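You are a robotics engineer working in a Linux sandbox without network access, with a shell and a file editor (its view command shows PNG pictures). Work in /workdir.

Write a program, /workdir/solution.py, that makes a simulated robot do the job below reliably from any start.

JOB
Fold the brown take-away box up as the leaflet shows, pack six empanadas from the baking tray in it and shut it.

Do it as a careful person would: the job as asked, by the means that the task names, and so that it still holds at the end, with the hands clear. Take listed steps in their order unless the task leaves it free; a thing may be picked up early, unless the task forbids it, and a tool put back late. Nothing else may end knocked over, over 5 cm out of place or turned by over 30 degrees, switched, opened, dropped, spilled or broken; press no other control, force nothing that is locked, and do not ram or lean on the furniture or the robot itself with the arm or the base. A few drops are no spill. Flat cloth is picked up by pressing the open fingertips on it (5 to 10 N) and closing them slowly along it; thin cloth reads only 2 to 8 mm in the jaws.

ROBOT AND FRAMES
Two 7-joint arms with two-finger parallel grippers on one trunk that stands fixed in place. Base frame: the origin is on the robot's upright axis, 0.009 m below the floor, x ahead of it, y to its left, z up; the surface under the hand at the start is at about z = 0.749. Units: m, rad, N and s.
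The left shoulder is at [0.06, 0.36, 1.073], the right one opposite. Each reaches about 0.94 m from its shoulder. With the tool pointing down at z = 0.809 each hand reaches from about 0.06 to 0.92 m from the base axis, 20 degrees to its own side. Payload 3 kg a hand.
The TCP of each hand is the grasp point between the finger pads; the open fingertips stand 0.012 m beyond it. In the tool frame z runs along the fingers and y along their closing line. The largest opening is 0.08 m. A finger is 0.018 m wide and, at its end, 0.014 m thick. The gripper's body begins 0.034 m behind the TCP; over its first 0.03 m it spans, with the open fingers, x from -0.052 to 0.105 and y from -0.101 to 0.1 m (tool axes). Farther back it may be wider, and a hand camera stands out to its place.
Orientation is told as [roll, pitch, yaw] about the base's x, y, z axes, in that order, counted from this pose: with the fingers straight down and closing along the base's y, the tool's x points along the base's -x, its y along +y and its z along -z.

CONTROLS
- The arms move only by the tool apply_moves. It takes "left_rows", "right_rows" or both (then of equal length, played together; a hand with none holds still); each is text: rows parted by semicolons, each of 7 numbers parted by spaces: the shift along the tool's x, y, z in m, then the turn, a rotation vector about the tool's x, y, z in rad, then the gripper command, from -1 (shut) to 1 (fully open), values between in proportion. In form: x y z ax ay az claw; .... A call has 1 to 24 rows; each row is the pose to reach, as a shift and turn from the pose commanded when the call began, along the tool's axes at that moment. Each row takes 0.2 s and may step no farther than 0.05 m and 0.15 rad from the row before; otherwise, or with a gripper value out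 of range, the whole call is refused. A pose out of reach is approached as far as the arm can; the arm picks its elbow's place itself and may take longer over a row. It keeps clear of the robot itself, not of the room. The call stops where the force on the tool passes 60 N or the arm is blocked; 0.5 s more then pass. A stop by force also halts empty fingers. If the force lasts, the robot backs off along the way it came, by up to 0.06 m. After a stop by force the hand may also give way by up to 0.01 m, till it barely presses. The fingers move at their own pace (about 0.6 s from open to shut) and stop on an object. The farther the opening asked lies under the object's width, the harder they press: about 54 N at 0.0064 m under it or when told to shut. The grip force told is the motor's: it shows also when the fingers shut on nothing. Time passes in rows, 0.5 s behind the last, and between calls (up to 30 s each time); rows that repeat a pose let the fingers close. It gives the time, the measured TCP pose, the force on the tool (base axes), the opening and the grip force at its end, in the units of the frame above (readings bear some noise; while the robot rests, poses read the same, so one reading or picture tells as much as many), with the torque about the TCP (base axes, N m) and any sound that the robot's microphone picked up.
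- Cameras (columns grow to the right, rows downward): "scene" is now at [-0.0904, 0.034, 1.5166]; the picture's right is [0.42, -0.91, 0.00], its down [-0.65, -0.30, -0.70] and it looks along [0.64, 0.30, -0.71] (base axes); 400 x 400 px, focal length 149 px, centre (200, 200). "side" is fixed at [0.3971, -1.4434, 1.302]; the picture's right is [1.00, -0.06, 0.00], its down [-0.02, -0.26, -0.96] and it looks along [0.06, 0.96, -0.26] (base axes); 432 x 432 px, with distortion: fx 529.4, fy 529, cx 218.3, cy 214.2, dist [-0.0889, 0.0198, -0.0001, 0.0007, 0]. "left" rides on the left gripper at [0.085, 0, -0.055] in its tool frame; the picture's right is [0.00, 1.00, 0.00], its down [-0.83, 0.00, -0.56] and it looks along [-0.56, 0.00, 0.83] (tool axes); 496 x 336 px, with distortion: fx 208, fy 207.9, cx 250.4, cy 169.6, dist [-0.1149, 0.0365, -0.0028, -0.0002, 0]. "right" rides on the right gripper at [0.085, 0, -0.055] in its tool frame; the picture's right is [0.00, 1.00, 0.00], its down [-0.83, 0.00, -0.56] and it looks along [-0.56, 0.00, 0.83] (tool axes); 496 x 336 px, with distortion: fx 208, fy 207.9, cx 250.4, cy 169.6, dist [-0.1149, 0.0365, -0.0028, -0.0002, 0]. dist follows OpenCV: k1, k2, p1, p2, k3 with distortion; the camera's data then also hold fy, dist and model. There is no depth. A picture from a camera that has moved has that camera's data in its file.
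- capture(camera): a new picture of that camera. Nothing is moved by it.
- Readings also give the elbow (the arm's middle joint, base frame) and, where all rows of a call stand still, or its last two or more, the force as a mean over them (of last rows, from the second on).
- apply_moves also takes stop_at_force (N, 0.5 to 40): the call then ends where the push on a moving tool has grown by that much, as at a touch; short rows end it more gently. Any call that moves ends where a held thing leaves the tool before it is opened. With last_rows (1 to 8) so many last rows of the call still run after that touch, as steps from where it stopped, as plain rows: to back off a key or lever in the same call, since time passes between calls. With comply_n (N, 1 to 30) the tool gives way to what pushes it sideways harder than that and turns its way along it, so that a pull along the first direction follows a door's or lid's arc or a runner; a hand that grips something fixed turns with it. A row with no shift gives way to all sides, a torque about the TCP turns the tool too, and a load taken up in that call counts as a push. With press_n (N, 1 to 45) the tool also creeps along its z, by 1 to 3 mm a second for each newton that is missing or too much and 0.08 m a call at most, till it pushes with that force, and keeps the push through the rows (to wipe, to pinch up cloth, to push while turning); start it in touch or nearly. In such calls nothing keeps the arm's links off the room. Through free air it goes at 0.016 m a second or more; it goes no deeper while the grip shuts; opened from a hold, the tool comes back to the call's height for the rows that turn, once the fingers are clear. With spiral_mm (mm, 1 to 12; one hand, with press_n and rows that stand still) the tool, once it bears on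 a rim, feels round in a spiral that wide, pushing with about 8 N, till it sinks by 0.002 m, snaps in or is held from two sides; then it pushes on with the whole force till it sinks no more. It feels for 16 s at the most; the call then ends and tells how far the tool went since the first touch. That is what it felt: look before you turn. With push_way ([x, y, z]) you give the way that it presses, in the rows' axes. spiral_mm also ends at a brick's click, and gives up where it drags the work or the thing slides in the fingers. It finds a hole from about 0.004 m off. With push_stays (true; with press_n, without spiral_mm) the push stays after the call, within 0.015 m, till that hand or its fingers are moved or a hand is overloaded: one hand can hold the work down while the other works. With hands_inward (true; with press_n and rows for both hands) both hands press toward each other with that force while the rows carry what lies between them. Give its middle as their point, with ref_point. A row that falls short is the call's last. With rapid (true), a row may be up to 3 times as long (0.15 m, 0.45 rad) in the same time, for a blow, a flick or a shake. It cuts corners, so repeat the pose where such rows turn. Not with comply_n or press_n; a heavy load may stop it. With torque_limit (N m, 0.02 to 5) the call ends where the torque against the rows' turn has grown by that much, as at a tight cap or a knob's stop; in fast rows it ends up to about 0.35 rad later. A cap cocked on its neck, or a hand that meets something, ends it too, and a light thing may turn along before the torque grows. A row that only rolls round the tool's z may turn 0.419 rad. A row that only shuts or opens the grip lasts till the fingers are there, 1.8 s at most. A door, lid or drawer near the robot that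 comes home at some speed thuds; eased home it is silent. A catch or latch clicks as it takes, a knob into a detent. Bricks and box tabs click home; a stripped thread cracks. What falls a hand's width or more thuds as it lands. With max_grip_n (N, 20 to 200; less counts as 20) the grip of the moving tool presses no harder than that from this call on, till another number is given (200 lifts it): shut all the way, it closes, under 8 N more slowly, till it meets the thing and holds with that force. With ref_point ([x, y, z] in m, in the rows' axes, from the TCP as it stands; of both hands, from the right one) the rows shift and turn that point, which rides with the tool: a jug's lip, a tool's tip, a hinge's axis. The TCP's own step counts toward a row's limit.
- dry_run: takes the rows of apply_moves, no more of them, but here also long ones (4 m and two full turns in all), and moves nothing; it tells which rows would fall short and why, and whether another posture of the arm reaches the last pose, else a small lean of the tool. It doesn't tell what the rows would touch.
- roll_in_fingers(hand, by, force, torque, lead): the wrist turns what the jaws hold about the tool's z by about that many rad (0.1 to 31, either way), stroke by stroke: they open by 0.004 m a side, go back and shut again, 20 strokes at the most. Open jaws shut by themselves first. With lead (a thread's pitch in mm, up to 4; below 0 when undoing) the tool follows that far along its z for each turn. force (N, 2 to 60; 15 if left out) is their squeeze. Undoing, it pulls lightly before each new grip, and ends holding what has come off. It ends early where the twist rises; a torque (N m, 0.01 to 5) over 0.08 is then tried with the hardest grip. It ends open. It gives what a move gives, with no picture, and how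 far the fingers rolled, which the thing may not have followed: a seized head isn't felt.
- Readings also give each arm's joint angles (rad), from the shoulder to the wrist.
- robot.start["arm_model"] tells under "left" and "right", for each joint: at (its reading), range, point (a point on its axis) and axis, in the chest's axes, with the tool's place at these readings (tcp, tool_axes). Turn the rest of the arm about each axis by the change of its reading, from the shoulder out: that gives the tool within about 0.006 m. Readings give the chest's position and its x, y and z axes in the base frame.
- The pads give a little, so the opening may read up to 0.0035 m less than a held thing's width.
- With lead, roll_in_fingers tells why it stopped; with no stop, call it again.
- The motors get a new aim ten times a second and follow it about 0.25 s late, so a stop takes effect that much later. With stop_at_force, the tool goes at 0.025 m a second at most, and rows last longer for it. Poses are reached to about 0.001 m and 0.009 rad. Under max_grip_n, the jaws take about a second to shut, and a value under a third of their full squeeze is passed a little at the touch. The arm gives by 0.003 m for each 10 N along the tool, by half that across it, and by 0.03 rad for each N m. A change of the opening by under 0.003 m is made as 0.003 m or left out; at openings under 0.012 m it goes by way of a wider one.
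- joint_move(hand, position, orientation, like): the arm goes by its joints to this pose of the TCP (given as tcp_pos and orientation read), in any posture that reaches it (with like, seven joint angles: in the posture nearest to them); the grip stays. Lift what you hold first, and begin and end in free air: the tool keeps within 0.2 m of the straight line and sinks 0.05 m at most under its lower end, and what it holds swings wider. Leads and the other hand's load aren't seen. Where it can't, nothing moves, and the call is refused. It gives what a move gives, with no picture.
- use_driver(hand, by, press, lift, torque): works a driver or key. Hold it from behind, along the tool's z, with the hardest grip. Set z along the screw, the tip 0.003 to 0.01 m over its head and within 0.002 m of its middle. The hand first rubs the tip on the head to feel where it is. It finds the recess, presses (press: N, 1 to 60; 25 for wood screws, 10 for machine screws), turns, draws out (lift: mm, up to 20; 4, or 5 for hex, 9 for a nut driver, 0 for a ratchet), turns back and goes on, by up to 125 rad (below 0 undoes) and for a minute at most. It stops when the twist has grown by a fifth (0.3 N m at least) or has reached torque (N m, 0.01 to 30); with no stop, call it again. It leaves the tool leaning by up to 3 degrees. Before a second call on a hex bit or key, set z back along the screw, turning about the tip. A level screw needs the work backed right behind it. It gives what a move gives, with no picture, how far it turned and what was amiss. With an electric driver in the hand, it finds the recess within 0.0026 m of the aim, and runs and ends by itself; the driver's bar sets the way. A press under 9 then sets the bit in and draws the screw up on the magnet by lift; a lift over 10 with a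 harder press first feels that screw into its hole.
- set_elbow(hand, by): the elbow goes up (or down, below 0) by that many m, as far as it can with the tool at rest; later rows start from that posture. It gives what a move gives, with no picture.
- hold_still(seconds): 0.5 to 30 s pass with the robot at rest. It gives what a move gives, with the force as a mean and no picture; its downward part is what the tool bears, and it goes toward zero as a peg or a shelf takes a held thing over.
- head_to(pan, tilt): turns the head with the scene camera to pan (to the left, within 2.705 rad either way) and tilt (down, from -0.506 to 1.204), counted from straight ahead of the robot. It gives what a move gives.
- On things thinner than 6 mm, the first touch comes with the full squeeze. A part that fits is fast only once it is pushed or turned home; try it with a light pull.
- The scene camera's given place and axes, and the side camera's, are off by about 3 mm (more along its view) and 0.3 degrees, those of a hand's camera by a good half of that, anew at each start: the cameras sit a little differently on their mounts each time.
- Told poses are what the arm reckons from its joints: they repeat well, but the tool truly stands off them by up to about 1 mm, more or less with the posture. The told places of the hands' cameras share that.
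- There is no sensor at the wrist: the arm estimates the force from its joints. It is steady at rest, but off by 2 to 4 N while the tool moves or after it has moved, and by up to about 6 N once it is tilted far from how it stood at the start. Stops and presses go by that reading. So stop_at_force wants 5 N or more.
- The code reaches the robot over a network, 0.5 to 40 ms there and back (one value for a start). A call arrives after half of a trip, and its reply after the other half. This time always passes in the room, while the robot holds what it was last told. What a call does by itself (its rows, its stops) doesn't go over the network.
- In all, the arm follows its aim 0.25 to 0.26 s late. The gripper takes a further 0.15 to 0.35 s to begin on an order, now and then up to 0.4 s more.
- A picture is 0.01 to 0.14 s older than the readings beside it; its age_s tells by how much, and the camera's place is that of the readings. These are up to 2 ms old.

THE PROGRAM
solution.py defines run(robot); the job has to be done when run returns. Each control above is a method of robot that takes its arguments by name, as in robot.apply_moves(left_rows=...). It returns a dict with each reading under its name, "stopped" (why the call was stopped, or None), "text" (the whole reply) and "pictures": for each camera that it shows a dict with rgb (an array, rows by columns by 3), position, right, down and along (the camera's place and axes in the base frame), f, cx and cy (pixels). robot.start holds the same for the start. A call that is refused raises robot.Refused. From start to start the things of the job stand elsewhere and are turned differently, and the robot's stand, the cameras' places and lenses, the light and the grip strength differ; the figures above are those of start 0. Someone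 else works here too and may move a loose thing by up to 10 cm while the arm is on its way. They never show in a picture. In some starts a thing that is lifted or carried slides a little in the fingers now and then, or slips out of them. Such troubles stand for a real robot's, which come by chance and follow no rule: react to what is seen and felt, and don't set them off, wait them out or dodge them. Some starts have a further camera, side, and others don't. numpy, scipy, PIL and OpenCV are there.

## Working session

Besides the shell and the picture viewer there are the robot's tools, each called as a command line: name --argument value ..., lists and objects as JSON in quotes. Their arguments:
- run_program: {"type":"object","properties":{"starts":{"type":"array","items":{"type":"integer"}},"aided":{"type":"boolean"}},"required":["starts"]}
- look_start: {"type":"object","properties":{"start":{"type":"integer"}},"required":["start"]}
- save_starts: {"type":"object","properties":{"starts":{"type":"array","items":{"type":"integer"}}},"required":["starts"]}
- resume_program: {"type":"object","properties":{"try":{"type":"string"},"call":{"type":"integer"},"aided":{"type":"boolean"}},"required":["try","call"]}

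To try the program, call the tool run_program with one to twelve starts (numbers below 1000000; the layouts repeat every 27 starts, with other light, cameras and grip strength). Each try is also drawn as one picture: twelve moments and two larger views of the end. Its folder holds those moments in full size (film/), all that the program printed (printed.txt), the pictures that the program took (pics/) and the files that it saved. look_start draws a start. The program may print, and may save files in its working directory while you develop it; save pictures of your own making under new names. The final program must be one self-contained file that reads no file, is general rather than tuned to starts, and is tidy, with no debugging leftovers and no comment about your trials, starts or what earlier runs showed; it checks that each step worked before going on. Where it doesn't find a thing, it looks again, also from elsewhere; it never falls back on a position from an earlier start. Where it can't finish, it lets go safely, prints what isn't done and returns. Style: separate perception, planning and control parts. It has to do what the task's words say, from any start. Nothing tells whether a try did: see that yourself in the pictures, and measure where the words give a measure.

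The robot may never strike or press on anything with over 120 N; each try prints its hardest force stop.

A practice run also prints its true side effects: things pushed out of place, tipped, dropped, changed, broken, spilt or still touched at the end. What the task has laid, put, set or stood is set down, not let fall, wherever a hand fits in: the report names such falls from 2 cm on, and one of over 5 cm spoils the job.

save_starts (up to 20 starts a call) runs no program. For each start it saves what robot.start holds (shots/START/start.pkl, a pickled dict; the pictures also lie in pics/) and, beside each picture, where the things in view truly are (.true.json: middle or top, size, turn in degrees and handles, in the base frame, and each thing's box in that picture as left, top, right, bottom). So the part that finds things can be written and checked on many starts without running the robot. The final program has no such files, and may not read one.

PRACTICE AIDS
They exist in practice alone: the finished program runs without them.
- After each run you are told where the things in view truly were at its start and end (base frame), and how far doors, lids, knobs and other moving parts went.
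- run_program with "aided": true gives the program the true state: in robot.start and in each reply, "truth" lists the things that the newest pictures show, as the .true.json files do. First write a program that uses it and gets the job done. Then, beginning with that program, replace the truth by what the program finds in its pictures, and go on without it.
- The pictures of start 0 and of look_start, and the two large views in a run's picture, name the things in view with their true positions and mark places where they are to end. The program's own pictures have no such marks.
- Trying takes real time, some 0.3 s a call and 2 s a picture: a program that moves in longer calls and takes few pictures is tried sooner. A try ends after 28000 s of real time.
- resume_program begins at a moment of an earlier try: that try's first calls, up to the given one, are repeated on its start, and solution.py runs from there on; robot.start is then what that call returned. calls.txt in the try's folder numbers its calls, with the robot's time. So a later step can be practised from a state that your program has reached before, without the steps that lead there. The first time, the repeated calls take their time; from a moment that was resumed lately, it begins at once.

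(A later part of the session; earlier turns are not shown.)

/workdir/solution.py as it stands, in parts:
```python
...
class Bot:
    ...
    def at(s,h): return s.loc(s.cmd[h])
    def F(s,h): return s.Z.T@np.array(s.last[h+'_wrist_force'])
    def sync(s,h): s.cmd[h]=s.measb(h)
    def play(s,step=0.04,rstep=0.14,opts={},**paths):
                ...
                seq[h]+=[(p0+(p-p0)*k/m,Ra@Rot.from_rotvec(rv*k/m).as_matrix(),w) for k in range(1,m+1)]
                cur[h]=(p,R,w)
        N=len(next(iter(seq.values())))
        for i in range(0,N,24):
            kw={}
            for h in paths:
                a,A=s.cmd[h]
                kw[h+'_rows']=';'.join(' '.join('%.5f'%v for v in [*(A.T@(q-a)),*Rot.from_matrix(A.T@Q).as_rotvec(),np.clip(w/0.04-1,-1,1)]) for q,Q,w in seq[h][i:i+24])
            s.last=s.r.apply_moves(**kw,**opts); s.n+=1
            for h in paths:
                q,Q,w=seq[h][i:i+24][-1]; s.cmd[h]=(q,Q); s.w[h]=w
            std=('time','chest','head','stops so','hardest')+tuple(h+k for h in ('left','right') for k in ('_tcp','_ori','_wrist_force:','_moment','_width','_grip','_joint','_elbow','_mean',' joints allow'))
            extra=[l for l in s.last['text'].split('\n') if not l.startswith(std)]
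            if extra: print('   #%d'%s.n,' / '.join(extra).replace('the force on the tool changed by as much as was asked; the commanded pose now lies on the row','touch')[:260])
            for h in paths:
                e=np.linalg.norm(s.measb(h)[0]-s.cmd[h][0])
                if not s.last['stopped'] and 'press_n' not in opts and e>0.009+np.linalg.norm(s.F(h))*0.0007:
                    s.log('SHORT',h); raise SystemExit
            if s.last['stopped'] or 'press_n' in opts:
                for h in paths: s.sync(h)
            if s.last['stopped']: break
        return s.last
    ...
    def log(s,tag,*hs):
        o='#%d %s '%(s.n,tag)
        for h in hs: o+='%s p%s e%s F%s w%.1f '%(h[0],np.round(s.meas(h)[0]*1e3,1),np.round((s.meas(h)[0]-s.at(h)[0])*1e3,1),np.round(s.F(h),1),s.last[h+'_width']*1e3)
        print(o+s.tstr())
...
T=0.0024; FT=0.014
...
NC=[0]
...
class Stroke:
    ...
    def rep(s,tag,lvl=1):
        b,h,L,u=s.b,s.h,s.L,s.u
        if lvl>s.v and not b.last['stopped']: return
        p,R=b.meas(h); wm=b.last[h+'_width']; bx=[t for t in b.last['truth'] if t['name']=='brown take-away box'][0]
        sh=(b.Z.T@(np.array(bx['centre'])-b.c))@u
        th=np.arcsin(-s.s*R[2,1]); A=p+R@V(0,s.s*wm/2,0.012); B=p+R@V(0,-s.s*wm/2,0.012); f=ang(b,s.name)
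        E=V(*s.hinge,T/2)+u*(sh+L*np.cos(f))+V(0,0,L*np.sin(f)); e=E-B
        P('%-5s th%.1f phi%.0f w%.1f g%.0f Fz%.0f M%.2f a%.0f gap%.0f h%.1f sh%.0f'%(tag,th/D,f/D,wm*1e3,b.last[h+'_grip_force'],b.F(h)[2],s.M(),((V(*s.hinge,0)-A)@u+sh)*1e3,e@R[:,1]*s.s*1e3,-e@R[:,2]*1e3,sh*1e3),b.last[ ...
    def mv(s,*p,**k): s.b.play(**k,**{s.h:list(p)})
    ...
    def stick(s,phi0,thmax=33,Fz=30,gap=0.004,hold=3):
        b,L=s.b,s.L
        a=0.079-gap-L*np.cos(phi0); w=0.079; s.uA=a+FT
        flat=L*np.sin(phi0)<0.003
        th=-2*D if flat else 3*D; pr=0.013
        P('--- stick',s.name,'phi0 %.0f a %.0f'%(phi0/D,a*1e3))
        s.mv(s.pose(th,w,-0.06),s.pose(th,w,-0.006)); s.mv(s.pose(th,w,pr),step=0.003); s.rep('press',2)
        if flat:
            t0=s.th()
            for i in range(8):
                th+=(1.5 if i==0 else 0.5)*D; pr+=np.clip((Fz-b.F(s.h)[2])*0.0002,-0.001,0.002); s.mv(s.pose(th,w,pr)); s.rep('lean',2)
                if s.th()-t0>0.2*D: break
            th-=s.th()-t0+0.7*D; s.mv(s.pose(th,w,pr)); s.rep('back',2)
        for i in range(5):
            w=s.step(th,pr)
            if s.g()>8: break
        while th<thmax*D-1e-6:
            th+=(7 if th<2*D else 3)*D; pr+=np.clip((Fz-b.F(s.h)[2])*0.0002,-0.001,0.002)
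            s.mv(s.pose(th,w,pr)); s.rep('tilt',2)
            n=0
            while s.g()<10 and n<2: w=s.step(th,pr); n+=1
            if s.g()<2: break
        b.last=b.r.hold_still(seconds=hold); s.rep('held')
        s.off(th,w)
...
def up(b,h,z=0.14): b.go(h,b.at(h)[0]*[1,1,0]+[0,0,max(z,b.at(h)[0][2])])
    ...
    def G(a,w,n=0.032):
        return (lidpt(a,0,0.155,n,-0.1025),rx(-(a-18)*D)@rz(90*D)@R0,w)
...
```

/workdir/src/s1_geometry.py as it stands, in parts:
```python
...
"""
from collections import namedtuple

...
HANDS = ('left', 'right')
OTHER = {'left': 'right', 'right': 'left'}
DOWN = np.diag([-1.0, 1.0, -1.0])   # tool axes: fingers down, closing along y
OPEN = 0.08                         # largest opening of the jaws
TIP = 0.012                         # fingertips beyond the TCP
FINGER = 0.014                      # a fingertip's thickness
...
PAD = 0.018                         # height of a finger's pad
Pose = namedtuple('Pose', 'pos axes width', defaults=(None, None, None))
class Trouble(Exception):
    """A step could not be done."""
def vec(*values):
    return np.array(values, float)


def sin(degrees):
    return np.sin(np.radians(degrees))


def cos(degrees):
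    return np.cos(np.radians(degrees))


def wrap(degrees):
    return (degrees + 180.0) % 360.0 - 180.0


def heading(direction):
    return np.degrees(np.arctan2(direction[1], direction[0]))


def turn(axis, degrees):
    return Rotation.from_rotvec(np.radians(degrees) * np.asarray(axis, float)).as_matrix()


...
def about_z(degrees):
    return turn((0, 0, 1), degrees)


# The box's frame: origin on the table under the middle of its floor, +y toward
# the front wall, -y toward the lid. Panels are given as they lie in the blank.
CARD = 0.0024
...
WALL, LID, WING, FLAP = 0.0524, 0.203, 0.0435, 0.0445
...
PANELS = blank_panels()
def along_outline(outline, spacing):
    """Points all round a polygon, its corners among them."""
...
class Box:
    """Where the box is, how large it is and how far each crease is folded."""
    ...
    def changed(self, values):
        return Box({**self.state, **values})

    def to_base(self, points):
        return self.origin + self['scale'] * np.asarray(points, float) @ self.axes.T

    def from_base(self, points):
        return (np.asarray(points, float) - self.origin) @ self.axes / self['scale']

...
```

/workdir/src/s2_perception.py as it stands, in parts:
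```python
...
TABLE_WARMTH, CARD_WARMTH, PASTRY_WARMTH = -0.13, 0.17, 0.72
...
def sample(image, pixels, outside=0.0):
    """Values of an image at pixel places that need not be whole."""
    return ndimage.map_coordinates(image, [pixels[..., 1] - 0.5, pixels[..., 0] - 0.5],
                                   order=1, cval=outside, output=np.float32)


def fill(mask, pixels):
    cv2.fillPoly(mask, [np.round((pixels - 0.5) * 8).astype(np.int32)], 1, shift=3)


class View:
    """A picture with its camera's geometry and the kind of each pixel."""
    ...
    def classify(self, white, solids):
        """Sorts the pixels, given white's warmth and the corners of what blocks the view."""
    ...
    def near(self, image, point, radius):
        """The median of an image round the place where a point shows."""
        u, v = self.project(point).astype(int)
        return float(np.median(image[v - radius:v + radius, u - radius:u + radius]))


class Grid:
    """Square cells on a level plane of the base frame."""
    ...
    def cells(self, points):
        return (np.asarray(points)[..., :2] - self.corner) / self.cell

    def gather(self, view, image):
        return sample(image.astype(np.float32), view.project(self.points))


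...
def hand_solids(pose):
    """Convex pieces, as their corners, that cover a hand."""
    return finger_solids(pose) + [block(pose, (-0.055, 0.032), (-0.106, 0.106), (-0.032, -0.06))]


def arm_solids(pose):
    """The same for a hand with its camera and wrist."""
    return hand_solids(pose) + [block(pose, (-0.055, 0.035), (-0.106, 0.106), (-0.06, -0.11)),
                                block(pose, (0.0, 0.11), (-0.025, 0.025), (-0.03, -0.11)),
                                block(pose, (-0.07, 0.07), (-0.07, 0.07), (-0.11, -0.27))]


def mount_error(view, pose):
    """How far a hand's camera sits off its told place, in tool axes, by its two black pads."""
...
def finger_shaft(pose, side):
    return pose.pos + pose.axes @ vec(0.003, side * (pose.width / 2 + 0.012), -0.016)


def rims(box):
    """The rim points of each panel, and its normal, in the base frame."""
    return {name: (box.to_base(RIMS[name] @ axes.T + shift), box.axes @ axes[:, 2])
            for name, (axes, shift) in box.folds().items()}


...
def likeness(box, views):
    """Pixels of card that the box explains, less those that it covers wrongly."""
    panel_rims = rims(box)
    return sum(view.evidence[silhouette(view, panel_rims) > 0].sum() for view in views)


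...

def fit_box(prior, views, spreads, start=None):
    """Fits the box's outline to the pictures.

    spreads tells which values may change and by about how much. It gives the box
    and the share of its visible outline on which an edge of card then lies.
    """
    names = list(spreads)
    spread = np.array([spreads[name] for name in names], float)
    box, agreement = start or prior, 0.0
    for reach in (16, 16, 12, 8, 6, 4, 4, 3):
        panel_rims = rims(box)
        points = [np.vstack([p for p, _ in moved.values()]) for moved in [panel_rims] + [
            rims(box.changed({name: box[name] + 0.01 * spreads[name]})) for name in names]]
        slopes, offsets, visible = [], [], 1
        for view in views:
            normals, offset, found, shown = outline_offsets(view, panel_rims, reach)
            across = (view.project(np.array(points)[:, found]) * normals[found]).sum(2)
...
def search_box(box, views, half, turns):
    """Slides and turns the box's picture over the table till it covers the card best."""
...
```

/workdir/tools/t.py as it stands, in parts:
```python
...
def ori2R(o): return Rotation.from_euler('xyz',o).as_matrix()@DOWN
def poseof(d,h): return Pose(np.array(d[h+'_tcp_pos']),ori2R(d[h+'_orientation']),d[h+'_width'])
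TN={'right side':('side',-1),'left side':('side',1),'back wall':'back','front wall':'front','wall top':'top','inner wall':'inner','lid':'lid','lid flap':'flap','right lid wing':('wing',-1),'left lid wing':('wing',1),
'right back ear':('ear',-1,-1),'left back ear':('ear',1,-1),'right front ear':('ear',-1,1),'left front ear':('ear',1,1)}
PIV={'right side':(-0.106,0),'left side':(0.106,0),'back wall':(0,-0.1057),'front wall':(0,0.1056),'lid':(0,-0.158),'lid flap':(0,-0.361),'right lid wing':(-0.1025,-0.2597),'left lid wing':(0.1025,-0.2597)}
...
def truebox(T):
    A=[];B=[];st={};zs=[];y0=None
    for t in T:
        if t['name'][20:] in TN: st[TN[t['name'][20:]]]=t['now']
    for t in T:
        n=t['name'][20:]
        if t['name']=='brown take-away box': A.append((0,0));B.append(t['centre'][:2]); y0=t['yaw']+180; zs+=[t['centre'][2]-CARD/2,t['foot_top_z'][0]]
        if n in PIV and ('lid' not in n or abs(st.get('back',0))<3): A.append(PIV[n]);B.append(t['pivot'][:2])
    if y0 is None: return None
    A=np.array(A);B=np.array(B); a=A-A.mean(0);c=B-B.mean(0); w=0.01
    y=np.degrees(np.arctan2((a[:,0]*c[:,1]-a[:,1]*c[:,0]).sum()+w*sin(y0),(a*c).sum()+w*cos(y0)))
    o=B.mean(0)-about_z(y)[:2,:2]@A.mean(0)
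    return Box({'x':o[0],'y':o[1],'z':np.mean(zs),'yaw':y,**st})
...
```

```bash
cd /workdir; cat >> src/s2_perception.py <<'EOF'


def signed_distance(mask, cell):
    """How far each cell is from the mask; below zero inside it."""
    if not mask.any():
        return np.ones(mask.shape, np.float32)
    return ((ndimage.distance_transform_edt(~mask) - ndimage.distance_transform_edt(mask)) * cell).astype(np.float32)


def large_parts(mask, cells):
    labels, count = ndimage.label(mask)
    return [labels == k for k in 1 + np.flatnonzero(np.bincount(labels.ravel(), minlength=count + 1)[1:] >= cells)]


class Room:
    """The table's top and what stands on it, as seen from above."""

    def __init__(self, views, box):
        self.grid = grid = Grid(box.origin, 0.9, 0.005)
        weights = [grid.gather(view, view.seen) / np.linalg.norm(grid.points - view.position, axis=2) ** 4
                   for view in views]

        def share(images):
            return sum(w * grid.gather(view, image) for w, view, image in zip(weights, views, images)) / (
                sum(weights) + 1e-9)

        bare = ndimage.binary_opening(share([view.table for view in views]) > 0.4)
        rows, columns = np.nonzero(sum(large_parts(bare, 0.03 / grid.cell ** 2), np.zeros(bare.shape)))
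        if not len(rows):
            raise Trouble('the table is not seen')
        middle, size, angle = cv2.minAreaRect(grid.points[rows, columns, :2].astype(np.float32))
        self.middle, self.half, self.axes = vec(*middle), vec(*size) / 2, about_z(angle)[:2, :2]
        covered = bare.astype(np.uint8)
        for points, _ in rims(box).values():
            fill(covered, grid.cells(points))
        things = ndimage.binary_opening((covered == 0) & (self.on_table(grid.points) > 0.03), np.ones((7, 7)))
        pastry = share([view.warmth > PASTRY_WARMTH for view in views]) > 0.5
        parts = large_parts(things, 0.005 / grid.cell ** 2)
        trays = [part for part in parts if pastry[part].mean() > 0.1 and part.sum() * grid.cell ** 2 < 0.12]
        if not trays:
            raise Trouble('the baking tray is not seen')
        tray = max(trays, key=lambda part: pastry[part].sum())
        self.tray = grid.points[tray].mean(0)
        self.tray_distance = signed_distance(tray, grid.cell)
        self.tall_distance = signed_distance((sum(parts) > 0) & ~tray, grid.cell)

    def on_table(self, points):
        """How far points lie inside the table's edges."""
        return (self.half - np.abs((points[..., :2] - self.middle) @ self.axes)).min(-1)

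    def from_wall(self, points):
        """How far points are from the wall in which the table ends beyond the tray."""
        k = np.argmax(self.half)
        outward = self.axes[:, k] * np.sign((self.tray[:2] - self.middle) @ self.axes[:, k])
        return self.half[k] - (points[..., :2] - self.middle) @ outward

    def from_tray(self, points):
        return sample(self.tray_distance, self.grid.cells(points), 1.0)

    def from_tall(self, points):
        """How far points are from the leaflet and any other thing of unknown height."""
        return sample(self.tall_distance, self.grid.cells(points), 1.0)


class Eyes:
    """Takes pictures and keeps each camera's white and mounting."""

    def __init__(self, robot, arms):
        self.robot, self.arms = robot, arms
        self.whites = {hand: [] for hand in HANDS}
        self.mounts = {hand: [] for hand in HANDS}

    def view(self, camera):
        view = View(self.robot.capture(camera=camera)['pictures'][camera])
        poses = {hand: self.arms.pose(hand) for hand in HANDS}
        if camera not in HANDS:
            view.classify(np.median(view.warmth), arm_solids(poses['left']) + arm_solids(poses['right']))
            return view
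        pose = poses[camera]
        if pose.width > OPEN - 0.004 or not self.whites[camera]:
            self.whites[camera] += [view.near(view.warmth, finger_shaft(pose, s), 5) for s in (-1, 1)]
            error = mount_error(view, pose)
            self.mounts[camera] += [] if error is None else [error]
        if self.mounts[camera]:
            view.position += pose.axes @ np.median(self.mounts[camera], 0)
        view.classify(np.median(self.whites[camera][:4]), hand_solids(pose) + arm_solids(poses[OTHER[camera]]))
        return view


POSE_SPREADS = {'x': 0.02, 'y': 0.02, 'yaw': 5.0}
AGREED = 0.7    # share of the outline that a good fit explains


def find_blank(views, level):
    """The flat blank's rough place anywhere in front of the robot."""
    return search_box(Box({'x': 0.55, 'y': 0.0, 'z': level, 'yaw': 0.0}), views, 0.7, range(-180, 180, 4))


def track_box(box, views, unsure):
    """Finds the box again near where it was; unsure gives the range of each crease that may have moved."""
    spreads = {**POSE_SPREADS, **{name: 3.0 for name in PANELS if box[name]}, **dict.fromkeys(unsure, 8.0)}
    best = (box, 0.0)
    for half in (0.0, 0.15):
        guess = search_box(best[0], views, half, range(-36, 37, 4)) if half else box
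        guess, _ = fit_box(guess, views, POSE_SPREADS)
        for name, (low, high) in unsure.items():
            guess = max((guess.changed({name: float(angle)}) for angle in np.arange(low, high + 1, 3)),
                        key=lambda option: likeness(option, views))
        best = max(best, fit_box(guess, views, spreads), key=lambda result: result[1])
        if best[1] > AGREED + 0.1:
            break
    return best
EOF
python - <<'EOF'
s=open('/workdir/src/s2_perception.py').read()
s=s.replace("def fit_box(prior, views, spreads, start=None):","def fit_box(prior, views, spreads):").replace("box, agreement = start or prior, 0.0","box, agreement = prior, 0.0")
open('/workdir/src/s2_perception.py','w').write(s)
EOF
cat > src/s3_planning.py <<'EOF'


# ======================================================================
# Planning
# ======================================================================

REACH = 0.775       # of the wrist from its shoulder, with a little to spare
WRIST = 0.207       # the wrist behind the TCP
HOLD_Y = 0.185      # where a hand holds the blank down, on the lid or the front wall

# What a step needs round the box, as points of the box's frame: table under the fingers,
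# room for the hand's body, and places to reach with the front (1) or back (-1) hand or either (0).
Needs = namedtuple('Needs', 'table body reach')


def step_needs():
    needs = {
        'front': Needs([(0, 0.245), (0, -HOLD_Y)], [(0.03, 0.29), (-0.03, 0.29)],
                       [(0, 0.05, 1), (0, -HOLD_Y, -1)]),
        'flap': Needs([(0, -0.43)], [(0, -0.47)], [(0, -0.25, -1), (0, -0.37, -1)]),
        'pack': Needs([(0, -0.26)], [], [(0.045, -0.04, 0), (-0.045, -0.04, 0)]),
        'lid': Needs([(0, -0.36)], [(0.19, 0), (-0.19, 0), (0.11, -0.5), (-0.11, -0.5)],
                     [(0, 0.08, -1), (0, -0.52, -1), (0, 0.2, 1)]),
    }
    for sx in (-1, 1):
        needs['side', sx] = Needs([(sx * 0.18, 0)], [(sx * 0.212, 0.03), (sx * 0.212, -0.03)], [(sx * 0.125, 0, 0)])
        needs['wing', sx] = Needs([(sx * 0.168, -0.275)], [(sx * 0.2, -0.245), (sx * 0.2, -0.305)],
                                  [(sx * 0.112, -0.275, -1)])
        for sy in (-1, 1):
            needs['ear', sx, sy] = Needs([(0, -sy * HOLD_Y)], [(sx * 0.185, sy * 0.15)],
                                         [(sx * 0.095, sy * 0.15, sy), (sx * 0.105, sy * 0.075, sy),
                                          (0, -sy * HOLD_Y, -sy)])
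    return needs


NEEDS = step_needs()


class Planner:
    """Chooses the hand for each step and the place on the table where the box is worked on."""

    def __init__(self, start, box):
        chest, axes = np.array(start['chest position']), np.array(start['chest axes'])
        self.shoulders = {hand: chest + np.array(start['arm_model'][hand]['point'][0]) @ axes for hand in HANDS}
        front = 'left' if box.axes[1, 1] > 0 else 'right'
        self.hand_at = {1: front, -1: OTHER[front]}
        self.room = None

    def stretch(self, hand, points):
        return np.linalg.norm(np.asarray(points)[..., :2] - self.shoulders[hand][:2], axis=-1)

    def nearer_hand(self, point):
        return min(HANDS, key=lambda hand: self.stretch(hand, point))

    def wrist_yaw(self, hand, point, yaw):
        """A yaw, counted in whole turns so that it lies nearest to the middle of the wrist's range."""
        middle = heading(point - self.shoulders[hand]) + (45 if hand == 'right' else -45)
        return middle + wrap(yaw - middle), abs(wrap(yaw - middle))

    def survey_pose(self, hand, box):
        """A pose from which a hand's camera overlooks its end of the box and the table's edge."""
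        yaw = heading(box.origin)
        spot = box.origin + about_z(yaw) @ vec(-0.24, 0.17 if hand == 'left' else -0.23, 0.31)
        out = (spot - self.shoulders[hand]) * (1, 1, 0)
        return Pose(spot + out * max(0.0, 0.33 / np.linalg.norm(out) - 1), about_z(yaw) @ DOWN, OPEN)

    def rest_pose(self, hand, box):
        """A pose out of the other arm's way and clear of the wall."""
        outward = 1 if hand == 'left' else -1
        for angle in range(25, -61, -5):
            spot = self.shoulders[hand] + about_z(outward * angle) @ vec(0.36, 0, 0)
            if self.room.from_wall(spot) > 0.19:
                break
        return Pose(vec(*spot[:2], box['z'] + 0.27), about_z(outward * (angle - 40)) @ DOWN, OPEN)

    def shortfall(self, step, places, spare):
        """By how much the needs of a step are missed with the box at each of places (x, y, yaw)."""
        def at(x, y):
            c, s = cos(places[:, 2]), sin(places[:, 2])
            return places[:, :2] + np.stack([c * x - s * y, s * x + c * y], 1)

        room, needs = self.room, NEEDS[step]
        margins = []
        for point in needs.table:
            margins += [room.on_table(at(*point)), room.from_tray(at(*point)), room.from_tall(at(*point))]
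        margins += [room.from_tall(at(*point)) for point in needs.body]
        for x, y, end in needs.reach:
            hands = [self.hand_at[end]] if end else HANDS
            margins.append(REACH - np.min([self.stretch(hand, at(x, y)) for hand in hands], 0))
        return np.maximum(spare - np.array(margins), 0).sum(0)

    def crowding(self, box, places):
        """How far the box, as it is folded now, would run into things or off the table at each place."""
        outline = cv2.convexHull(box.from_base(np.vstack([p for p, _ in rims(box).values()]))[:, :2].astype(np.float32))
        worst = np.zeros(len(places))
        c, s = cos(places[:, 2]), sin(places[:, 2])
        for x, y in along_outline(cv2.approxPolyDP(outline, 0.003, True)[:, 0], 0.04):
            point = places[:, :2] + np.stack([c * x - s * y, s * x + c * y], 1)
            worst = np.max([worst, 0.008 - self.room.from_tray(point), 0.008 - self.room.from_tall(point),
                            -0.09 - self.room.on_table(point)], 0)
        return np.maximum(worst, 0.11 - self.room.on_table(places))

    def work_place(self, box, steps):
        """Where to slide the box for the first of the steps that are left, or None if it can stay."""
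        now = vec(box['x'], box['y'], box['yaw'])
        if self.shortfall(steps[0], now[None], 0.004)[0] == 0:
            return None
        best = now
        for shift, angle in ((0.02, 4.0), (0.004, 1.0)):
            counts = np.mgrid[-9:10, -9:10, -10:11].reshape(3, -1).T
            places = best + counts * (shift, shift, angle)
            cost = (20 * self.crowding(box, places) + 10 * self.shortfall(steps[0], places, 0.012)
                    + sum(self.shortfall(step, places, 0.016) for step in steps)
                    + 0.1 * np.linalg.norm((places - now) * (1, 1, 0.004), axis=1))
            best = places[np.argmin(cost)]
        if np.linalg.norm((best - now) * (1, 1, 0.004)) < 0.008:
            return None
        return box.changed(dict(zip(('x', 'y', 'yaw'), best)))
EOF
cat > src/s4_arms.py <<'EOF'


# ======================================================================
# Control: the arms
# ======================================================================

HOVER = 0.15    # height of the TCP over the table at which a hand travels and looks


class Arms:
    """Moves the hands through poses of the base frame and keeps the last readings."""

    def __init__(self, robot):
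        self.robot = robot
        self.readings = robot.start
        self.clicks = 0
        self.aim = {hand: self.pose(hand) for hand in HANDS}
        self.idle_force = {hand: np.zeros(3) for hand in HANDS}

    def pose(self, hand):
        axes = Rotation.from_euler('xyz', self.readings[hand + '_orientation']).as_matrix() @ DOWN
        return Pose(np.array(self.readings[hand + '_tcp_pos']), axes, self.readings[hand + '_width'])

    def force(self, hand):
        return np.array(self.readings[hand + '_wrist_force']) - self.idle_force[hand]

    def grip(self, hand):
        return self.readings[hand + '_grip_force']

    def aim_here(self, hand):
        self.aim[hand] = self.pose(hand)._replace(width=self.aim[hand].width)

    def settle(self, hand):
        """In free air: counts further moves from the measured pose, and forces from the present one."""
        self.aim_here(hand)
        self.idle_force[hand] += self.force(hand)

    def wait(self, seconds):
        self.take(self.robot.hold_still(seconds=seconds))

    def take(self, reply):
        self.readings = reply
        self.clicks += sum(line.count('click') for line in reply['text'].splitlines() if 'heard' in line)

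    def rows_through(self, hand, poses, step):
        rows, last = [], self.aim[hand]
        for pose in poses:
            pose = Pose(*(old if new is None else new for old, new in zip(last, pose)))
            shift, swing = pose.pos - last.pos, Rotation.from_matrix(last.axes.T @ pose.axes).as_rotvec()
            count = max(1, int(np.ceil(max(np.linalg.norm(shift) / step, np.linalg.norm(swing) / 0.14))))
            rows += [Pose(last.pos + shift * k / count,
                          last.axes @ Rotation.from_rotvec(swing * k / count).as_matrix(), pose.width)
                     for k in range(1, count + 1)]
            last = pose
        return rows

    def move(self, hand, poses, step=0.045, **options):
        """Goes through the poses; it gives False where stop_at_force ended the move early."""
        rows = self.rows_through(hand, poses, step)
        while rows:
            aim, batch = self.aim[hand], rows[:24]
            text = ';'.join(' '.join('%.5f' % value for value in (
                *(row.pos - aim.pos) @ aim.axes, *Rotation.from_matrix(aim.axes.T @ row.axes).as_rotvec(),
                np.clip(2 * row.width / OPEN - 1, -1, 1))) for row in batch)
            self.take(self.robot.apply_moves(**{hand + '_rows': text}, **options))
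            self.aim[hand] = batch[-1]
            stopped = self.readings['stopped'] or ''
            if 'out of reach' in self.readings['text']:
                self.aim_here(hand)
                raise Trouble('the %s hand fell short of its aim' % hand)
            if not stopped:
                rows = rows[24:]
                continue
            self.aim_here(hand)
            if 'as much as was asked' in stopped:
                return False
            if 'left the tool' not in stopped:
                raise Trouble(stopped)
            row = re.search(r'row (\d+)', stopped)
            rows = self.rows_through(hand, rows[max(0, int(row.group(1)) - 1) if row else 0:], step * 1.05)
        return True


class Bench:
    """The robot at the table: what it knows of the box, and moves in the box's frame."""

    def __init__(self, robot):
        self.robot = robot
        self.arms = Arms(robot)
        self.eyes = Eyes(robot, self.arms)
        self.box = self.planner = None
        self.resting = set()

    def survey(self):
        """Finds the blank, the table's height and edges, the tray and what else stands about."""
        for _ in range(3):
            first = [self.eyes.view(camera) for camera in (*HANDS, 'scene')]
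            self.box = find_blank(first, TABLE_GUESS)
            self.planner = Planner(self.robot.start, self.box)
            for hand in ('right', 'left'):
                self.travel(hand, self.planner.survey_pose(hand, self.box))
            views = [self.eyes.view(hand) for hand in HANDS]
            self.box, agreement = fit_box(find_blank(views, TABLE_GUESS), views,
                                          {**POSE_SPREADS, 'z': 0.02, 'scale': 0.02})
            if agreement > AGREED:
                self.planner.room = Room(views + [view for view in first[:2] if likeness(self.box, [view]) >= 0],
                                         self.box)
                return
        raise Trouble('the flat box is not found')

    def look(self, hands, unsure=None):
        """Finds the box afresh from where the hands are, or else from over the table's edge."""
        box, agreement = track_box(self.box, [self.eyes.view(hand) for hand in hands], unsure or {})
        if agreement < AGREED:
            self.travel(hands[0], self.planner.survey_pose(hands[0], self.box))
            box, agreement = track_box(self.box, [self.eyes.view(hand) for hand in HANDS], unsure or {})
        if agreement < AGREED - 0.15:
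            raise Trouble('the box is lost from sight')
        self.box = box

    def in_base(self, pose):
        return Pose(None if pose.pos is None else self.box.to_base(pose.pos),
                    None if pose.axes is None else self.box.axes @ pose.axes, pose.width)

    def in_box(self, pose):
        return Pose(self.box.from_base(pose.pos), self.box.axes.T @ pose.axes, pose.width)

    def go(self, hand, *poses, **options):
        return self.arms.move(hand, [self.in_base(pose) for pose in poses], **options)

    def upright(self, hand, point, yaw):
        """Axes in the box's frame with the fingers down at this yaw, or half a turn on if that is easier."""
        place = self.box.to_base(point)
        return about_z(min(yaw, yaw + 180, key=lambda option: self.planner.wrist_yaw(
            hand, place, option + self.box['yaw'])[1])) @ DOWN

    def travel(self, hand, goal, **options):
        """Rises, then crosses to a pose of the base frame in free air, turning the wrist the way it can."""
        self.resting.discard(hand)
        here = self.arms.aim[hand]
        top = vec(*here.pos[:2], max(here.pos[2], min(goal.pos[2], self.box['z'] + HOVER)))
        yaws = [self.planner.wrist_yaw(hand, pose.pos, heading(pose.axes[:, 1]) - 90)[0] for pose in (here, goal)]
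        poses = [Pose(top), goal]
        if abs(yaws[1] - yaws[0]) > 120:
            poses.insert(1, Pose((top + goal.pos) / 2, about_z(np.mean(yaws)) @ DOWN))
        self.arms.move(hand, poses, **options)
        self.arms.settle(hand)

    def hover(self, hand, point, axes, width=OPEN, height=HOVER):
        self.travel(hand, self.in_base(Pose(vec(*point[:2], height), axes, width)))

    def rest(self, hand):
        if hand not in self.resting:
            self.travel(hand, self.planner.rest_pose(hand, self.box))
            self.resting.add(hand)

    def let_go(self, hand):
        """Takes the load off a hand, opens it and lifts it clear."""
        here = self.arms.pose(hand)
        eased = here.pos + (0, 0, 0.003)
        top = vec(*here.pos[:2], max(eased[2], self.box['z'] + HOVER))
        self.arms.move(hand, [Pose(eased, here.axes)] * 3 + [Pose(width=OPEN)] * 5 + [Pose(top)], 0.02)
        self.arms.settle(hand)
EOF
cat > src/s5_fold.py <<'EOF'


# ======================================================================
# Control: folding
# ======================================================================

GIVE = 2300.0   # newtons with which a hand presses for each metre that its aim lies deeper


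def fingertips_at(point, axes, width=None):
    return Pose(np.asarray(point, float) - axes[:, 2] * TIP, axes, width)


def hold_down(bench, hand, y, force):
    """Presses the open fingertips on the flat card at y, the hand's camera toward the box's floor."""
    axes = about_z(-90 * np.sign(y)) @ DOWN
    bench.hover(hand, (0, y), axes)
    bench.look([hand])
    bench.go(hand, Pose(vec(0, y, HOVER), axes), fingertips_at((0, y, CARD + 0.007), axes), step=0.03)
    bench.go(hand, fingertips_at((0, y, CARD - force / GIVE), axes), step=0.003)


def slide_box(bench, goal):
    """Drags the box over the table under two fingertips."""
    hand = bench.planner.hand_at[-1]
    bench.rest(OTHER[hand])
    hold_down(bench, hand, -HOLD_Y, 14.0)
    pressing = bench.in_box(bench.arms.aim[hand])
    bench.box = goal
    bench.go(hand, pressing, step=0.005)
    bench.go(hand, Pose(pressing.pos + (0, 0, 0.012)), step=0.004)
    bench.hover(hand, pressing.pos, pressing.axes)
    bench.look([hand])


class Crease:
    """Folds a flap up between the jaws of one hand.

    The inner finger stands on the card beside the crease and the hand rocks about it,
    while the outer finger lifts the flap's edge and then pushes the flap over.
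    """

    def __init__(self, bench, name, length):
        self.bench, self.arms, self.name, self.length = bench, bench.arms, name, length
        self.hinge = vec(*PANELS[name].hinge, CARD)
        self.outward = vec(*PANELS[name].outward, 0)
        self.hand = bench.planner.nearer_hand(bench.box.to_base(self.hinge))
        self.upright = bench.upright(self.hand, self.hinge, heading(self.outward) + 90)
        self.inner = np.sign(self.upright[:, 1] @ -self.outward)
        self.pivot = self.tilt = self.depth = 0.0
        self.width = OPEN

    def pose(self, lift=None):
        axes = turn(np.cross(self.outward, (0, 0, 1)), self.tilt) @ self.upright
        corner = self.hinge - self.outward * self.pivot + (0, 0, -self.depth if lift is None else lift)
        return Pose(corner - axes @ vec(0, self.inner * (self.width / 2 + FINGER), TIP), axes, self.width)

    def measured_tilt(self):
        return np.degrees(np.arcsin(-self.inner * self.arms.pose(self.hand).axes[2, 1]))

    def keep_pressing(self, force):
        self.depth += np.clip((force - self.arms.force(self.hand)[2]) * 0.0002, -0.0015, 0.002)

    def angle(self):
        """Looks at how far the flap stands up."""
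        self.bench.rest(OTHER[self.hand])
        self.bench.hover(self.hand, self.hinge, self.upright)
        self.bench.look([self.hand], {self.name: (0, 110)})
        return max(self.bench.box[self.name], 0.0)

    def stand(self, force):
        self.width, self.depth = OPEN - 0.001, force / GIVE
        self.bench.go(self.hand, self.pose(HOVER - TIP), self.pose(0.06), self.pose(0.006), step=0.03, max_grip_n=200)
        self.bench.go(self.hand, self.pose(), step=0.003)

    def squeeze(self):
        self.width = self.arms.pose(self.hand).width - 0.0032
        self.bench.go(self.hand, *[self.pose()] * 3)

    def leave(self):
        pos, axes, width = self.pose(0.002)
        self.bench.go(self.hand, *[Pose(pos, axes, width)] * 3, *[Pose(pos + (0, 0, 0.002), axes, OPEN)] * 3,
                      Pose(pos + (0, 0, 0.01) + self.outward * 0.01), Pose(pos + (0, 0, 0.08) + self.outward * 0.02))

    def lift_edge(self, angle):
        """Squeezes the flap's edge against the outer pad and rocks the hand, so that the edge comes along."""
        bench, hand, force = self.bench, self.hand, K['force']
        flat = self.length * sin(angle) < 0.005
        self.pivot = OPEN - 0.005 - self.length * cos(angle) + FINGER
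        self.tilt = -2.0 if flat else 2.0
        self.stand(force)
        if flat:
            level = self.measured_tilt()
            for lean in (1.5,) + (0.5,) * 7:
                self.tilt += lean
                self.keep_pressing(force)
                bench.go(hand, self.pose())
                if self.measured_tilt() - level > 0.2:
                    break
            self.tilt -= self.measured_tilt() - level + K['back']
            bench.go(hand, self.pose())
        for _ in range(5):
            self.squeeze()
            if self.arms.grip(hand) > 8:
                break
        while self.tilt < 33 and self.arms.grip(hand) > 2:
            self.tilt += K['first'] if self.tilt < 2 else 3
            self.keep_pressing(force)
            bench.go(hand, self.pose())
            for _ in range(2):
                if self.arms.grip(hand) < 10:
                    self.squeeze()
        if self.arms.grip(hand) > 2:
            self.arms.wait(3)
        self.leave()

    def push_over(self, angle, farthest):
        """Shuts the jaws round the raised flap till it leans in by so much that it springs back upright."""
        bench, hand, length, force = self.bench, self.hand, self.length, 28.0
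        first = np.clip(np.degrees(np.arcsin((length * sin(angle) - 0.028) / 0.094)), 0, 20)
        self.tilt = first
        self.pivot = min(0.05 + FINGER, (OPEN - 0.006 + FINGER - length * cos(angle - first)) / cos(first))
        self.stand(force)
        path, width = [], self.width
        for fold in np.arange(angle, farthest + 0.01, 0.5):
            tilt = np.clip(0.6 * (fold - 70), first, 25)
            on_pad = (self.pivot * sin(tilt) + (PAD if fold - tilt < 90 else 0.001)) / sin(fold - tilt)
            wanted = (self.pivot * cos(tilt) + min(length, on_pad) * cos(fold - tilt)
                      + (on_pad < length) * CARD / 2 / sin(fold - tilt) - FINGER - 0.001)
            while width - wanted > (0.0036 if fold < farthest - 0.5 else 0.0015):
                width -= 0.0036
                path.append((tilt, width, fold))
        for k in range(0, len(path), 3):
            bench.go(hand, *[self.pose() for self.tilt, self.width, _ in path[k:k + 3] for _ in range(2)])
            self.keep_pressing(force)
        self.arms.wait(5)
        self.depth /= 2
        bench.go(hand, *[self.pose() for self.tilt, self.width, _ in
                         [point for point in reversed(path) if point[2] > 0.68 * (farthest - 13) - 10]])
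        self.leave()

    def fold(self, enough, farthest):
        """Works on the flap till it stays up by at least enough."""
        for _ in range(10):
            angle = self.angle()
            if angle >= enough:
                return
            try:
                if self.length * sin(angle) < 0.023:
                    self.lift_edge(angle)
                else:
                    self.push_over(angle, farthest)
                    farthest = min(farthest + 4, 165)
            except Trouble:
                self.bench.let_go(self.hand)
        raise Trouble('a flap does not stay up')
EOF
cat > src/s8_job.py <<'EOF'


def run(robot):
    pass
EOF
sed -i 's/^from collections import namedtuple/import re\nfrom collections import namedtuple/; s/^PAD = 0.018 .*/&\nTABLE_GUESS = 0.749                 # the told height of the table, till it is measured/' src/s1_geometry.py
cat > src/dev.py <<'EOF'

# ---------------------------------------------------------------- development only
import pickle, time, sys, traceback
np.set_printoptions(precision=4,suppress=True,linewidth=200)
TN={'right side':('side',-1),'left side':('side',1),'back wall':'back','front wall':'front','wall top':'top','inner wall':'inner','lid':'lid','lid flap':'flap','right lid wing':('wing',-1),'left lid wing':('wing',1),
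'right back ear':('ear',-1,-1),'left back ear':('ear',1,-1),'right front ear':('ear',-1,1),'left front ear':('ear',1,1)}
def SN(n): return n[:3] if isinstance(n,str) else n[0][0].upper()+''.join('-+'[x>0] for x in n[1:])
LOG=open('log.txt','w'); FULL=open('full.txt','w'); NC=[0]; G={'truth':[],'ang':{},'T0':time.time(),'hard':''}
def P(*a):
    for f in (LOG,FULL): print('#%d'%NC[0],*a,file=f,flush=True)
def tstr(all=False):
    b=G.get('bench'); o=[]
    for t in G['truth']:
        if t['name']=='brown take-away box' and b and b.box:
            v='d%s y%.0f%s'%(np.round(b.box.from_base(t['centre'])*1e3-[0,0,1]).astype(int),wrap(t['yaw']+180-b.box['yaw']),' t%d'%t['tilt'] if t['tilt'] else '')
            if all or G.get('v')!=v: o.append(v)
            G['v']=v
        n=TN.get(t['name'][20:])
        if n:
            if abs(G['ang'].get(n,0)-t['now'])>0.6: o.append('%s=%.0f'%(SN(n),t['now'])); G['ang'][n]=t['now']
    return ' '.join(o)
class Count:
    def __init__(s,r): s.r=r; s.start=r.start
    def __getattr__(s,k):
        def f(**kw):
            NC[0]+=1; r=getattr(s.r,k)(**kw); G['truth']=r.get('truth',[]); b=G.get('bench')
            if k=='capture': G['pic']=r['pictures'][kw['camera']]
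            if k in('apply_moves','hold_still') and b and b.box:
                h=G['h']='left' if 'left_rows' in kw else 'right' if 'right_rows' in kw else G.get('h','left')
                fr=[x for x in traceback.extract_stack() if x.name not in('f','move','go','wait','<lambda>','wrapped')][-1]
                A=b.box.axes.T@Rotation.from_euler('xyz',r[h+'_orientation']).as_matrix()@DOWN
                print('#%d %s:%d %s%s t%.1f F%s w%.1f/%.1f g%.0f'%(NC[0],fr.name[:9],fr.lineno,h[0],np.round(b.box.from_base(r[h+'_tcp_pos'])*1e3).astype(int),np.degrees(np.arcsin(A[2,1])),np.round((r[h+'_wrist_force']-b.arms.idle_force[h])@b.box.axes).astype(int),r[h+'_width']*1e3,(float(kw.get(h+'_rows','-1').split()[-1])+1)*40,r[h+'_grip_force']),tstr(),file=FULL,flush=True)
                L=r['text'].split('\n'); hard=' '.join(l for l in L if 'hardest' in l)
                ex=[l[:150] for l in L if any(w in l for w in('heard','out of reach','leant')) or 'stopped' in l and 'as was asked' not in l]+[hard]*(hard!=G['hard']); G['hard']=hard
                if ex: P('!',fr.name,fr.lineno,*[e.replace('(the readings are from after the stop)','').replace('the commanded pose is now the measured one','').replace('the force on the tool','F') for e in ex])
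            return r
        return f
def after(cls,name,fn):
    old=getattr(cls,name) if cls else globals()[name]
    def wrapped(*a,**k):
        try: r=old(*a,**k)
        except Trouble as e: P('TROUBLE in',name,str(e)[:60]); raise
        fn(r,*a,**k); return r
    setattr(cls,name,wrapped) if cls else globals().__setitem__(name,wrapped)
def _view(v,s,cam):
    b=G['bench']; v.n=NC[0]
    pickle.dump(dict(pic={**G['pic'],'rgb':cv2.imencode('.png',G['pic']['rgb'])[1]},cam=cam,position=v.position,white=np.median(s.whites[cam][:4]) if cam in HANDS else None,poses={h:tuple(s.arms.pose(h)) for h in HANDS},truth=G['truth'],box=b.box and b.box.state),open('view%04d.pkl'%NC[0],'wb')); tstr()
after(Eyes,'view',_view)
def _track(r,box,views,unsure): G['ag']=G.get('ag','')+' %.2f'%r[1]
after(None,'track_box',_track)
def _look(r,s,hands=(),unsure=None):
    t=tstr(True)
    P('look%s'%G.pop('ag',''),t,*['%s %.0f(%.0f)'%(SN(n),s.box[n],G['ang'].get(n,0)) for n in PANELS if n in (unsure or {}) or G['truth'] and abs(s.box[n]-G['ang'].get(n,0))>5])
after(Bench,'look',_look)
after(Bench,'survey',lambda r,s:P('survey',s.box.origin,'yaw%.0f scale %.4f'%(s.box['yaw'],s.box['scale']),tstr(True),{h:len(m) for h,m in s.eyes.mounts.items()}))
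after(None,'slide_box',lambda r,b,goal:P('slid to',goal.origin[:2],'%.0f'%goal['yaw'],'miss',np.round((b.box.origin-goal.origin)[:2]*1e3),'%.1f'%(b.box['yaw']-goal['yaw'])))
def mark(b,tag):
    P('==',tag,'t%.0f real%.0f'%(b.arms.readings['time'],time.time()-G['T0']))
    pickle.dump(dict(box=b.box.state,room={**b.planner.room.__dict__,'grid':(b.planner.room.grid.points.mean((0,1)),)},hand_at=b.planner.hand_at,whites=b.eyes.whites,mounts=b.eyes.mounts,aim={h:tuple(p) for h,p in b.arms.aim.items()},idle=b.arms.idle_force,resting=b.resting,shoulders=b.planner.shoulders,tag=tag),open('state%04d.pkl'%NC[0],'wb'))
def begin(robot):
    b=G['bench']=Bench(Count(robot))
    if STATE:
        import zlib,base64
        NC[0],s=pickle.loads(zlib.decompress(base64.b85decode(STATE))); b.box=Box(s['box']); b.planner=Planner.__new__(Planner); b.planner.hand_at=s['hand_at']; b.planner.shoulders=s['shoulders']
        r=b.planner.room=Room.__new__(Room); r.__dict__.update(s['room']); r.grid=Grid(r.grid[0],0.9,0.005)
        for k in ('tray_distance','tall_distance'): setattr(r,k,signed_distance(getattr(r,k),0.005))
        b.eyes.whites,b.eyes.mounts,b.arms.aim,b.arms.idle_force,b.resting=s['whites'],s['mounts'],{h:Pose(*p) for h,p in s['aim'].items()},s['idle'],s['resting']; G['tag']=s['tag']
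    else: b.survey()
    return b
EOF
cat > tools/build.py <<'EOF'
"""build.py [experiment.py [run call]] -> solution.py"""
import sys,glob,pickle,zlib,base64
s=''.join(open(f).read() for f in sorted(glob.glob('/workdir/src/s[0-9]_*.py')))
if len(sys.argv)>1:
    st=None
    if len(sys.argv)>2:
        d=pickle.load(open(glob.glob('/workdir/runs/%03d_*/state%04d.pkl'%(int(sys.argv[2]),int(sys.argv[3])))[0],'rb'))
        for k in ('tray_distance','tall_distance'): d['room'][k]=d['room'][k]<0
        st=base64.b85encode(zlib.compress(pickle.dumps((int(sys.argv[3]),d))))
    s+=open('/workdir/src/dev.py').read()+'STATE=%r\n'%st+open(sys.argv[1]).read()
compile(s,'solution.py','exec'); open('/workdir/solution.py','w').write(s)
EOF
cat > src/x.py <<'EOF'
K=dict(force=30,back=0.7,first=7)
def run(robot):
    b=begin(robot)
    steps=[('side',-1),('side',1)]+[('ear',a,c) for a in(-1,1) for c in (-1,1)]+['front',('wing',-1),('wing',1),'flap','pack','lid']
    for i,st in enumerate(steps):
        if st in('pack','lid') or st[0]=='ear': continue
        mark(b,st)
        for _ in range(2):
            g=b.planner.work_place(b.box,steps[i:])
            if g: slide_box(b,g)
        c=Crease(b,*{'s':(st,WALL),'w':(st,WING),'flap':('flap',FLAP),'front':('inner',0.0495)}[st if isinstance(st,str) else st[0][0]])
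        for k in range(3):
            if c.angle()>8: break
            try: c.lift_edge(0)
            except Trouble: b.let_go(c.hand)
    mark(b,'end')
EOF
python tools/build.py src/x.py
```

```text
(no output)
```

run_program --starts '[1]' --aided true

```text
start 1: the program ran to its end; ended at 297 s after 244 calls; force stops 0; side effects: none; picture: runs/045_start1/film.png
truly, at the start (base frame, m): brown take-away box middle [0.662, 0.118, 0.751], turned 157.0 degrees; empanada middle [0.708, 0.47, 0.764], turned -20.0 degrees; brown take-away box inside top [0.661, 0.116, 0.752], turned 157.0 degrees; empanada middle [0.493, 0.456, 0.764], turned -14.0 degrees; empanada middle [0.685, 0.397, 0.764], turned -13.0 degrees; empanada middle [0.516, 0.529, 0.764], turned -19.0 degrees; empanada middle [0.589, 0.427, 0.764], turned -22.0 degrees; empanada middle [0.612, 0.499, 0.764], turned -15.0 degrees; brown take-away box right back ear middle [0.489, 0.047, 0.751], turned to 0.0 degrees (shut 90.0, open 0.0); brown take-away box right lid wing middle [0.447, -0.078, 0.751], turned to 0.0 degrees (shut 90.0, open 0.0); brown take-away box back wall middle [0.611, -0.004, 0.751], turned to -0.0 degrees (shut 90.0, open 0.0); brown take-away box lid middle [0.562, -0.122, 0.751], turned to 0.0 degrees (shut 90.0, open 0.0); brown take-away box right side middle [0.539, 0.169, 0.751], turned to 0.0 degrees (shut 90.0, open 0.0); baking tray middle [0.601, 0.463, 0.754], turned 73.0 degrees; brown take-away box right front ear middle [0.59, 0.291, 0.751], turned to -0.0 degrees (shut 90.0, open 0.0); brown take-away box lid flap middle [0.515, -0.236, 0.751], turned to 0.0 degrees (shut 90.0, open 0.0)
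truly, at the end (base frame, m): brown take-away box middle [0.694, 0.035, 0.751], turned 164.0 degrees; empanada middle [0.708, 0.47, 0.764], turned -20.0 degrees; brown take-away box inside top [0.694, 0.034, 0.752], turned 164.0 degrees; empanada middle [0.493, 0.456, 0.764], turned -14.0 degrees; empanada middle [0.685, 0.397, 0.764], turned -13.0 degrees; empanada middle [0.516, 0.529, 0.764], turned -19.0 degrees; empanada middle [0.589, 0.427, 0.764], turned -22.0 degrees; empanada middle [0.612, 0.499, 0.764], turned -15.0 degrees; brown take-away box lid flap middle [0.591, -0.331, 0.761], turned to 27.1 degrees (shut 90.0, open 0.0); brown take-away box lid middle [0.624, -0.215, 0.751], turned to 0.0 degrees (shut 90.0, open 0.0); brown take-away box right lid wing middle [0.505, -0.185, 0.757], turned to 17.9 degrees (shut 90.0, open 0.0); brown take-away box left lid wing middle [0.742, -0.252, 0.751], turned to 0.3 degrees (shut 90.0, open 0.0); brown take-away box back wall middle [0.658, -0.092, 0.751], turned to -0.0 degrees (shut 90.0, open 0.0); brown take-away box right back ear middle [0.535, -0.057, 0.764], turned to 0.0 degrees (shut 90.0, open 0.0); brown take-away box left back ear middle [0.786, -0.127, 0.751], turned to 0.0 degrees (shut 90.0, open 0.0); baking tray middle [0.601, 0.463, 0.754], turned 73.0 degrees
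truly, parts that move: brown take-away box right back ear turns from 90 (shut) to 0 (open) degrees: 0 at the start, 0 to 0 on the way, 0 at the end; brown take-away box right lid wing turns from 90 (shut) to 0 (open) degrees: 0 at the start, 0 to 42.1 on the way, 17.9 at the end; brown take-away box back wall turns from 90 (shut) to 0 (open) degrees: -0 at the start, -0 to -0 on the way, -0 at the end; brown take-away box lid turns from 90 (shut) to 0 (open) degrees: 0 at the start, 0 to 0 on the way, 0 at the end; brown take-away box right side turns from 90 (shut) to 0 (open) degrees: 0 at the start, 0 to 57.7 on the way, 30.1 at the end; brown take-away box right front ear turns from 90 (shut) to 0 (open) degrees: -0 at the start, -0 to -0 on the way, 0 at the end; brown take-away box lid flap turns from 90 (shut) to 0 (open) degrees: 0 at the start, 0 to 59.1 on the way, 27.1 at the end; brown take-away box left lid wing turns from 90 (shut) to 0 (open) degrees: 0 at the start, 0 to 0.3 on the way, 0.3 at the end
```

```bash
cd /workdir; d=$(ls -d runs/*|tail -1); cat $d/log.txt; tail -5 $d/printed.txt
```

```text
#7 survey [0.6618 0.1179 0.7509] yaw-23 scale 0.9975 d[ 0  0 -1] y-0 {'left': 2, 'right': 2}
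#7 == ('side', -1) t4 real4
#10 look 0.99 d[ 1 -1 -1] y-0 S- -2(0)
#41 look 0.97 d[ 0 -2 -1] y0 S- 30(30)
#41 == ('side', 1) t44 real42
#44 look 0.95 d[ 0 -1 -1] y0
#50 look 0.94 d[ 0  0 -1] y-0
#50 slid to [0.6242 0.0386] 8 miss [46. 52.] -27.3
#52 look 0.96 d[ 0  0 -1] y-0
#58 look 0.96 d[ 0  0 -1] y-1
#58 slid to [0.626  0.0385] 7 miss [50. 34.] -25.6
#61 look 0.96 d[-1 -1 -1] y-0 S+ -2(0)
#62 ! stand 859 left hand out of reach, approached as far as the arm can: row 2 (row 2: the arm is stretched; short by 0.009 m and 0.0 rad)
#65 look 0.98 d[ 0  0 -1] y-0 S+ -2(0)
#66 ! stand 859 left hand out of reach, approached as far as the arm can: row 1 (row 1: the arm is stretched; short by 0.003 m and 0.0 rad)
#69 look 0.98 d[-1  0 -1] y-0 S+ -1(0)
#70 ! stand 859 left hand out of reach, approached as far as the arm can: row 1 (row 1: the arm is stretched; short by 0.003 m and 0.0 rad)
#71 == front t97 real84
#73 look 0.98 d[ 0 -2 -1] y-0 inn 1(0)
#85 look 0.98 d[ 0 -2 -1] y-0 inn 1(0)
#116 look 0.98 d[ 0 -2 -1] y-0 inn 27(26)
#116 == ('wing', -1) t148 real130
#119 look 0.95 d[ 0  0 -1] y-1
#125 look 0.95 d[ 0  0 -1] y-0
#125 slid to [0.6562 0.0302] 1 miss [28. 24.] -18.2
#127 look 0.97 d[ 0 -1 -1] y-0
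#133 look 0.99 d[ 0  0 -1] y-1
#133 slid to [0.6683 0.0102] -1 miss [25. 23.] -14.7
#135 look 0.98 d[ 0  1 -1] y-0 W- 7(0)
#161 look 0.97 d[ 0  0 -1] y-0 W- 16(18)
#161 == ('wing', 1) t205 real177
#163 look 0.97 d[ 0  1 -1] y-1 W+ 3(0)
#182 look 0.97 d[ 0  1 -1] y-1 W+ 4(0)
#198 look 0.98 d[ 0  1 -1] y-1 W+ 3(0)
#212 == flap t263 real221
#214 look 0.97 d[ 3  1 -1] y-1 fla 2(0)
#244 look 0.99 d[ 3  0 -1] y-1 fla 27(27)
#244 == end t298 real248
```

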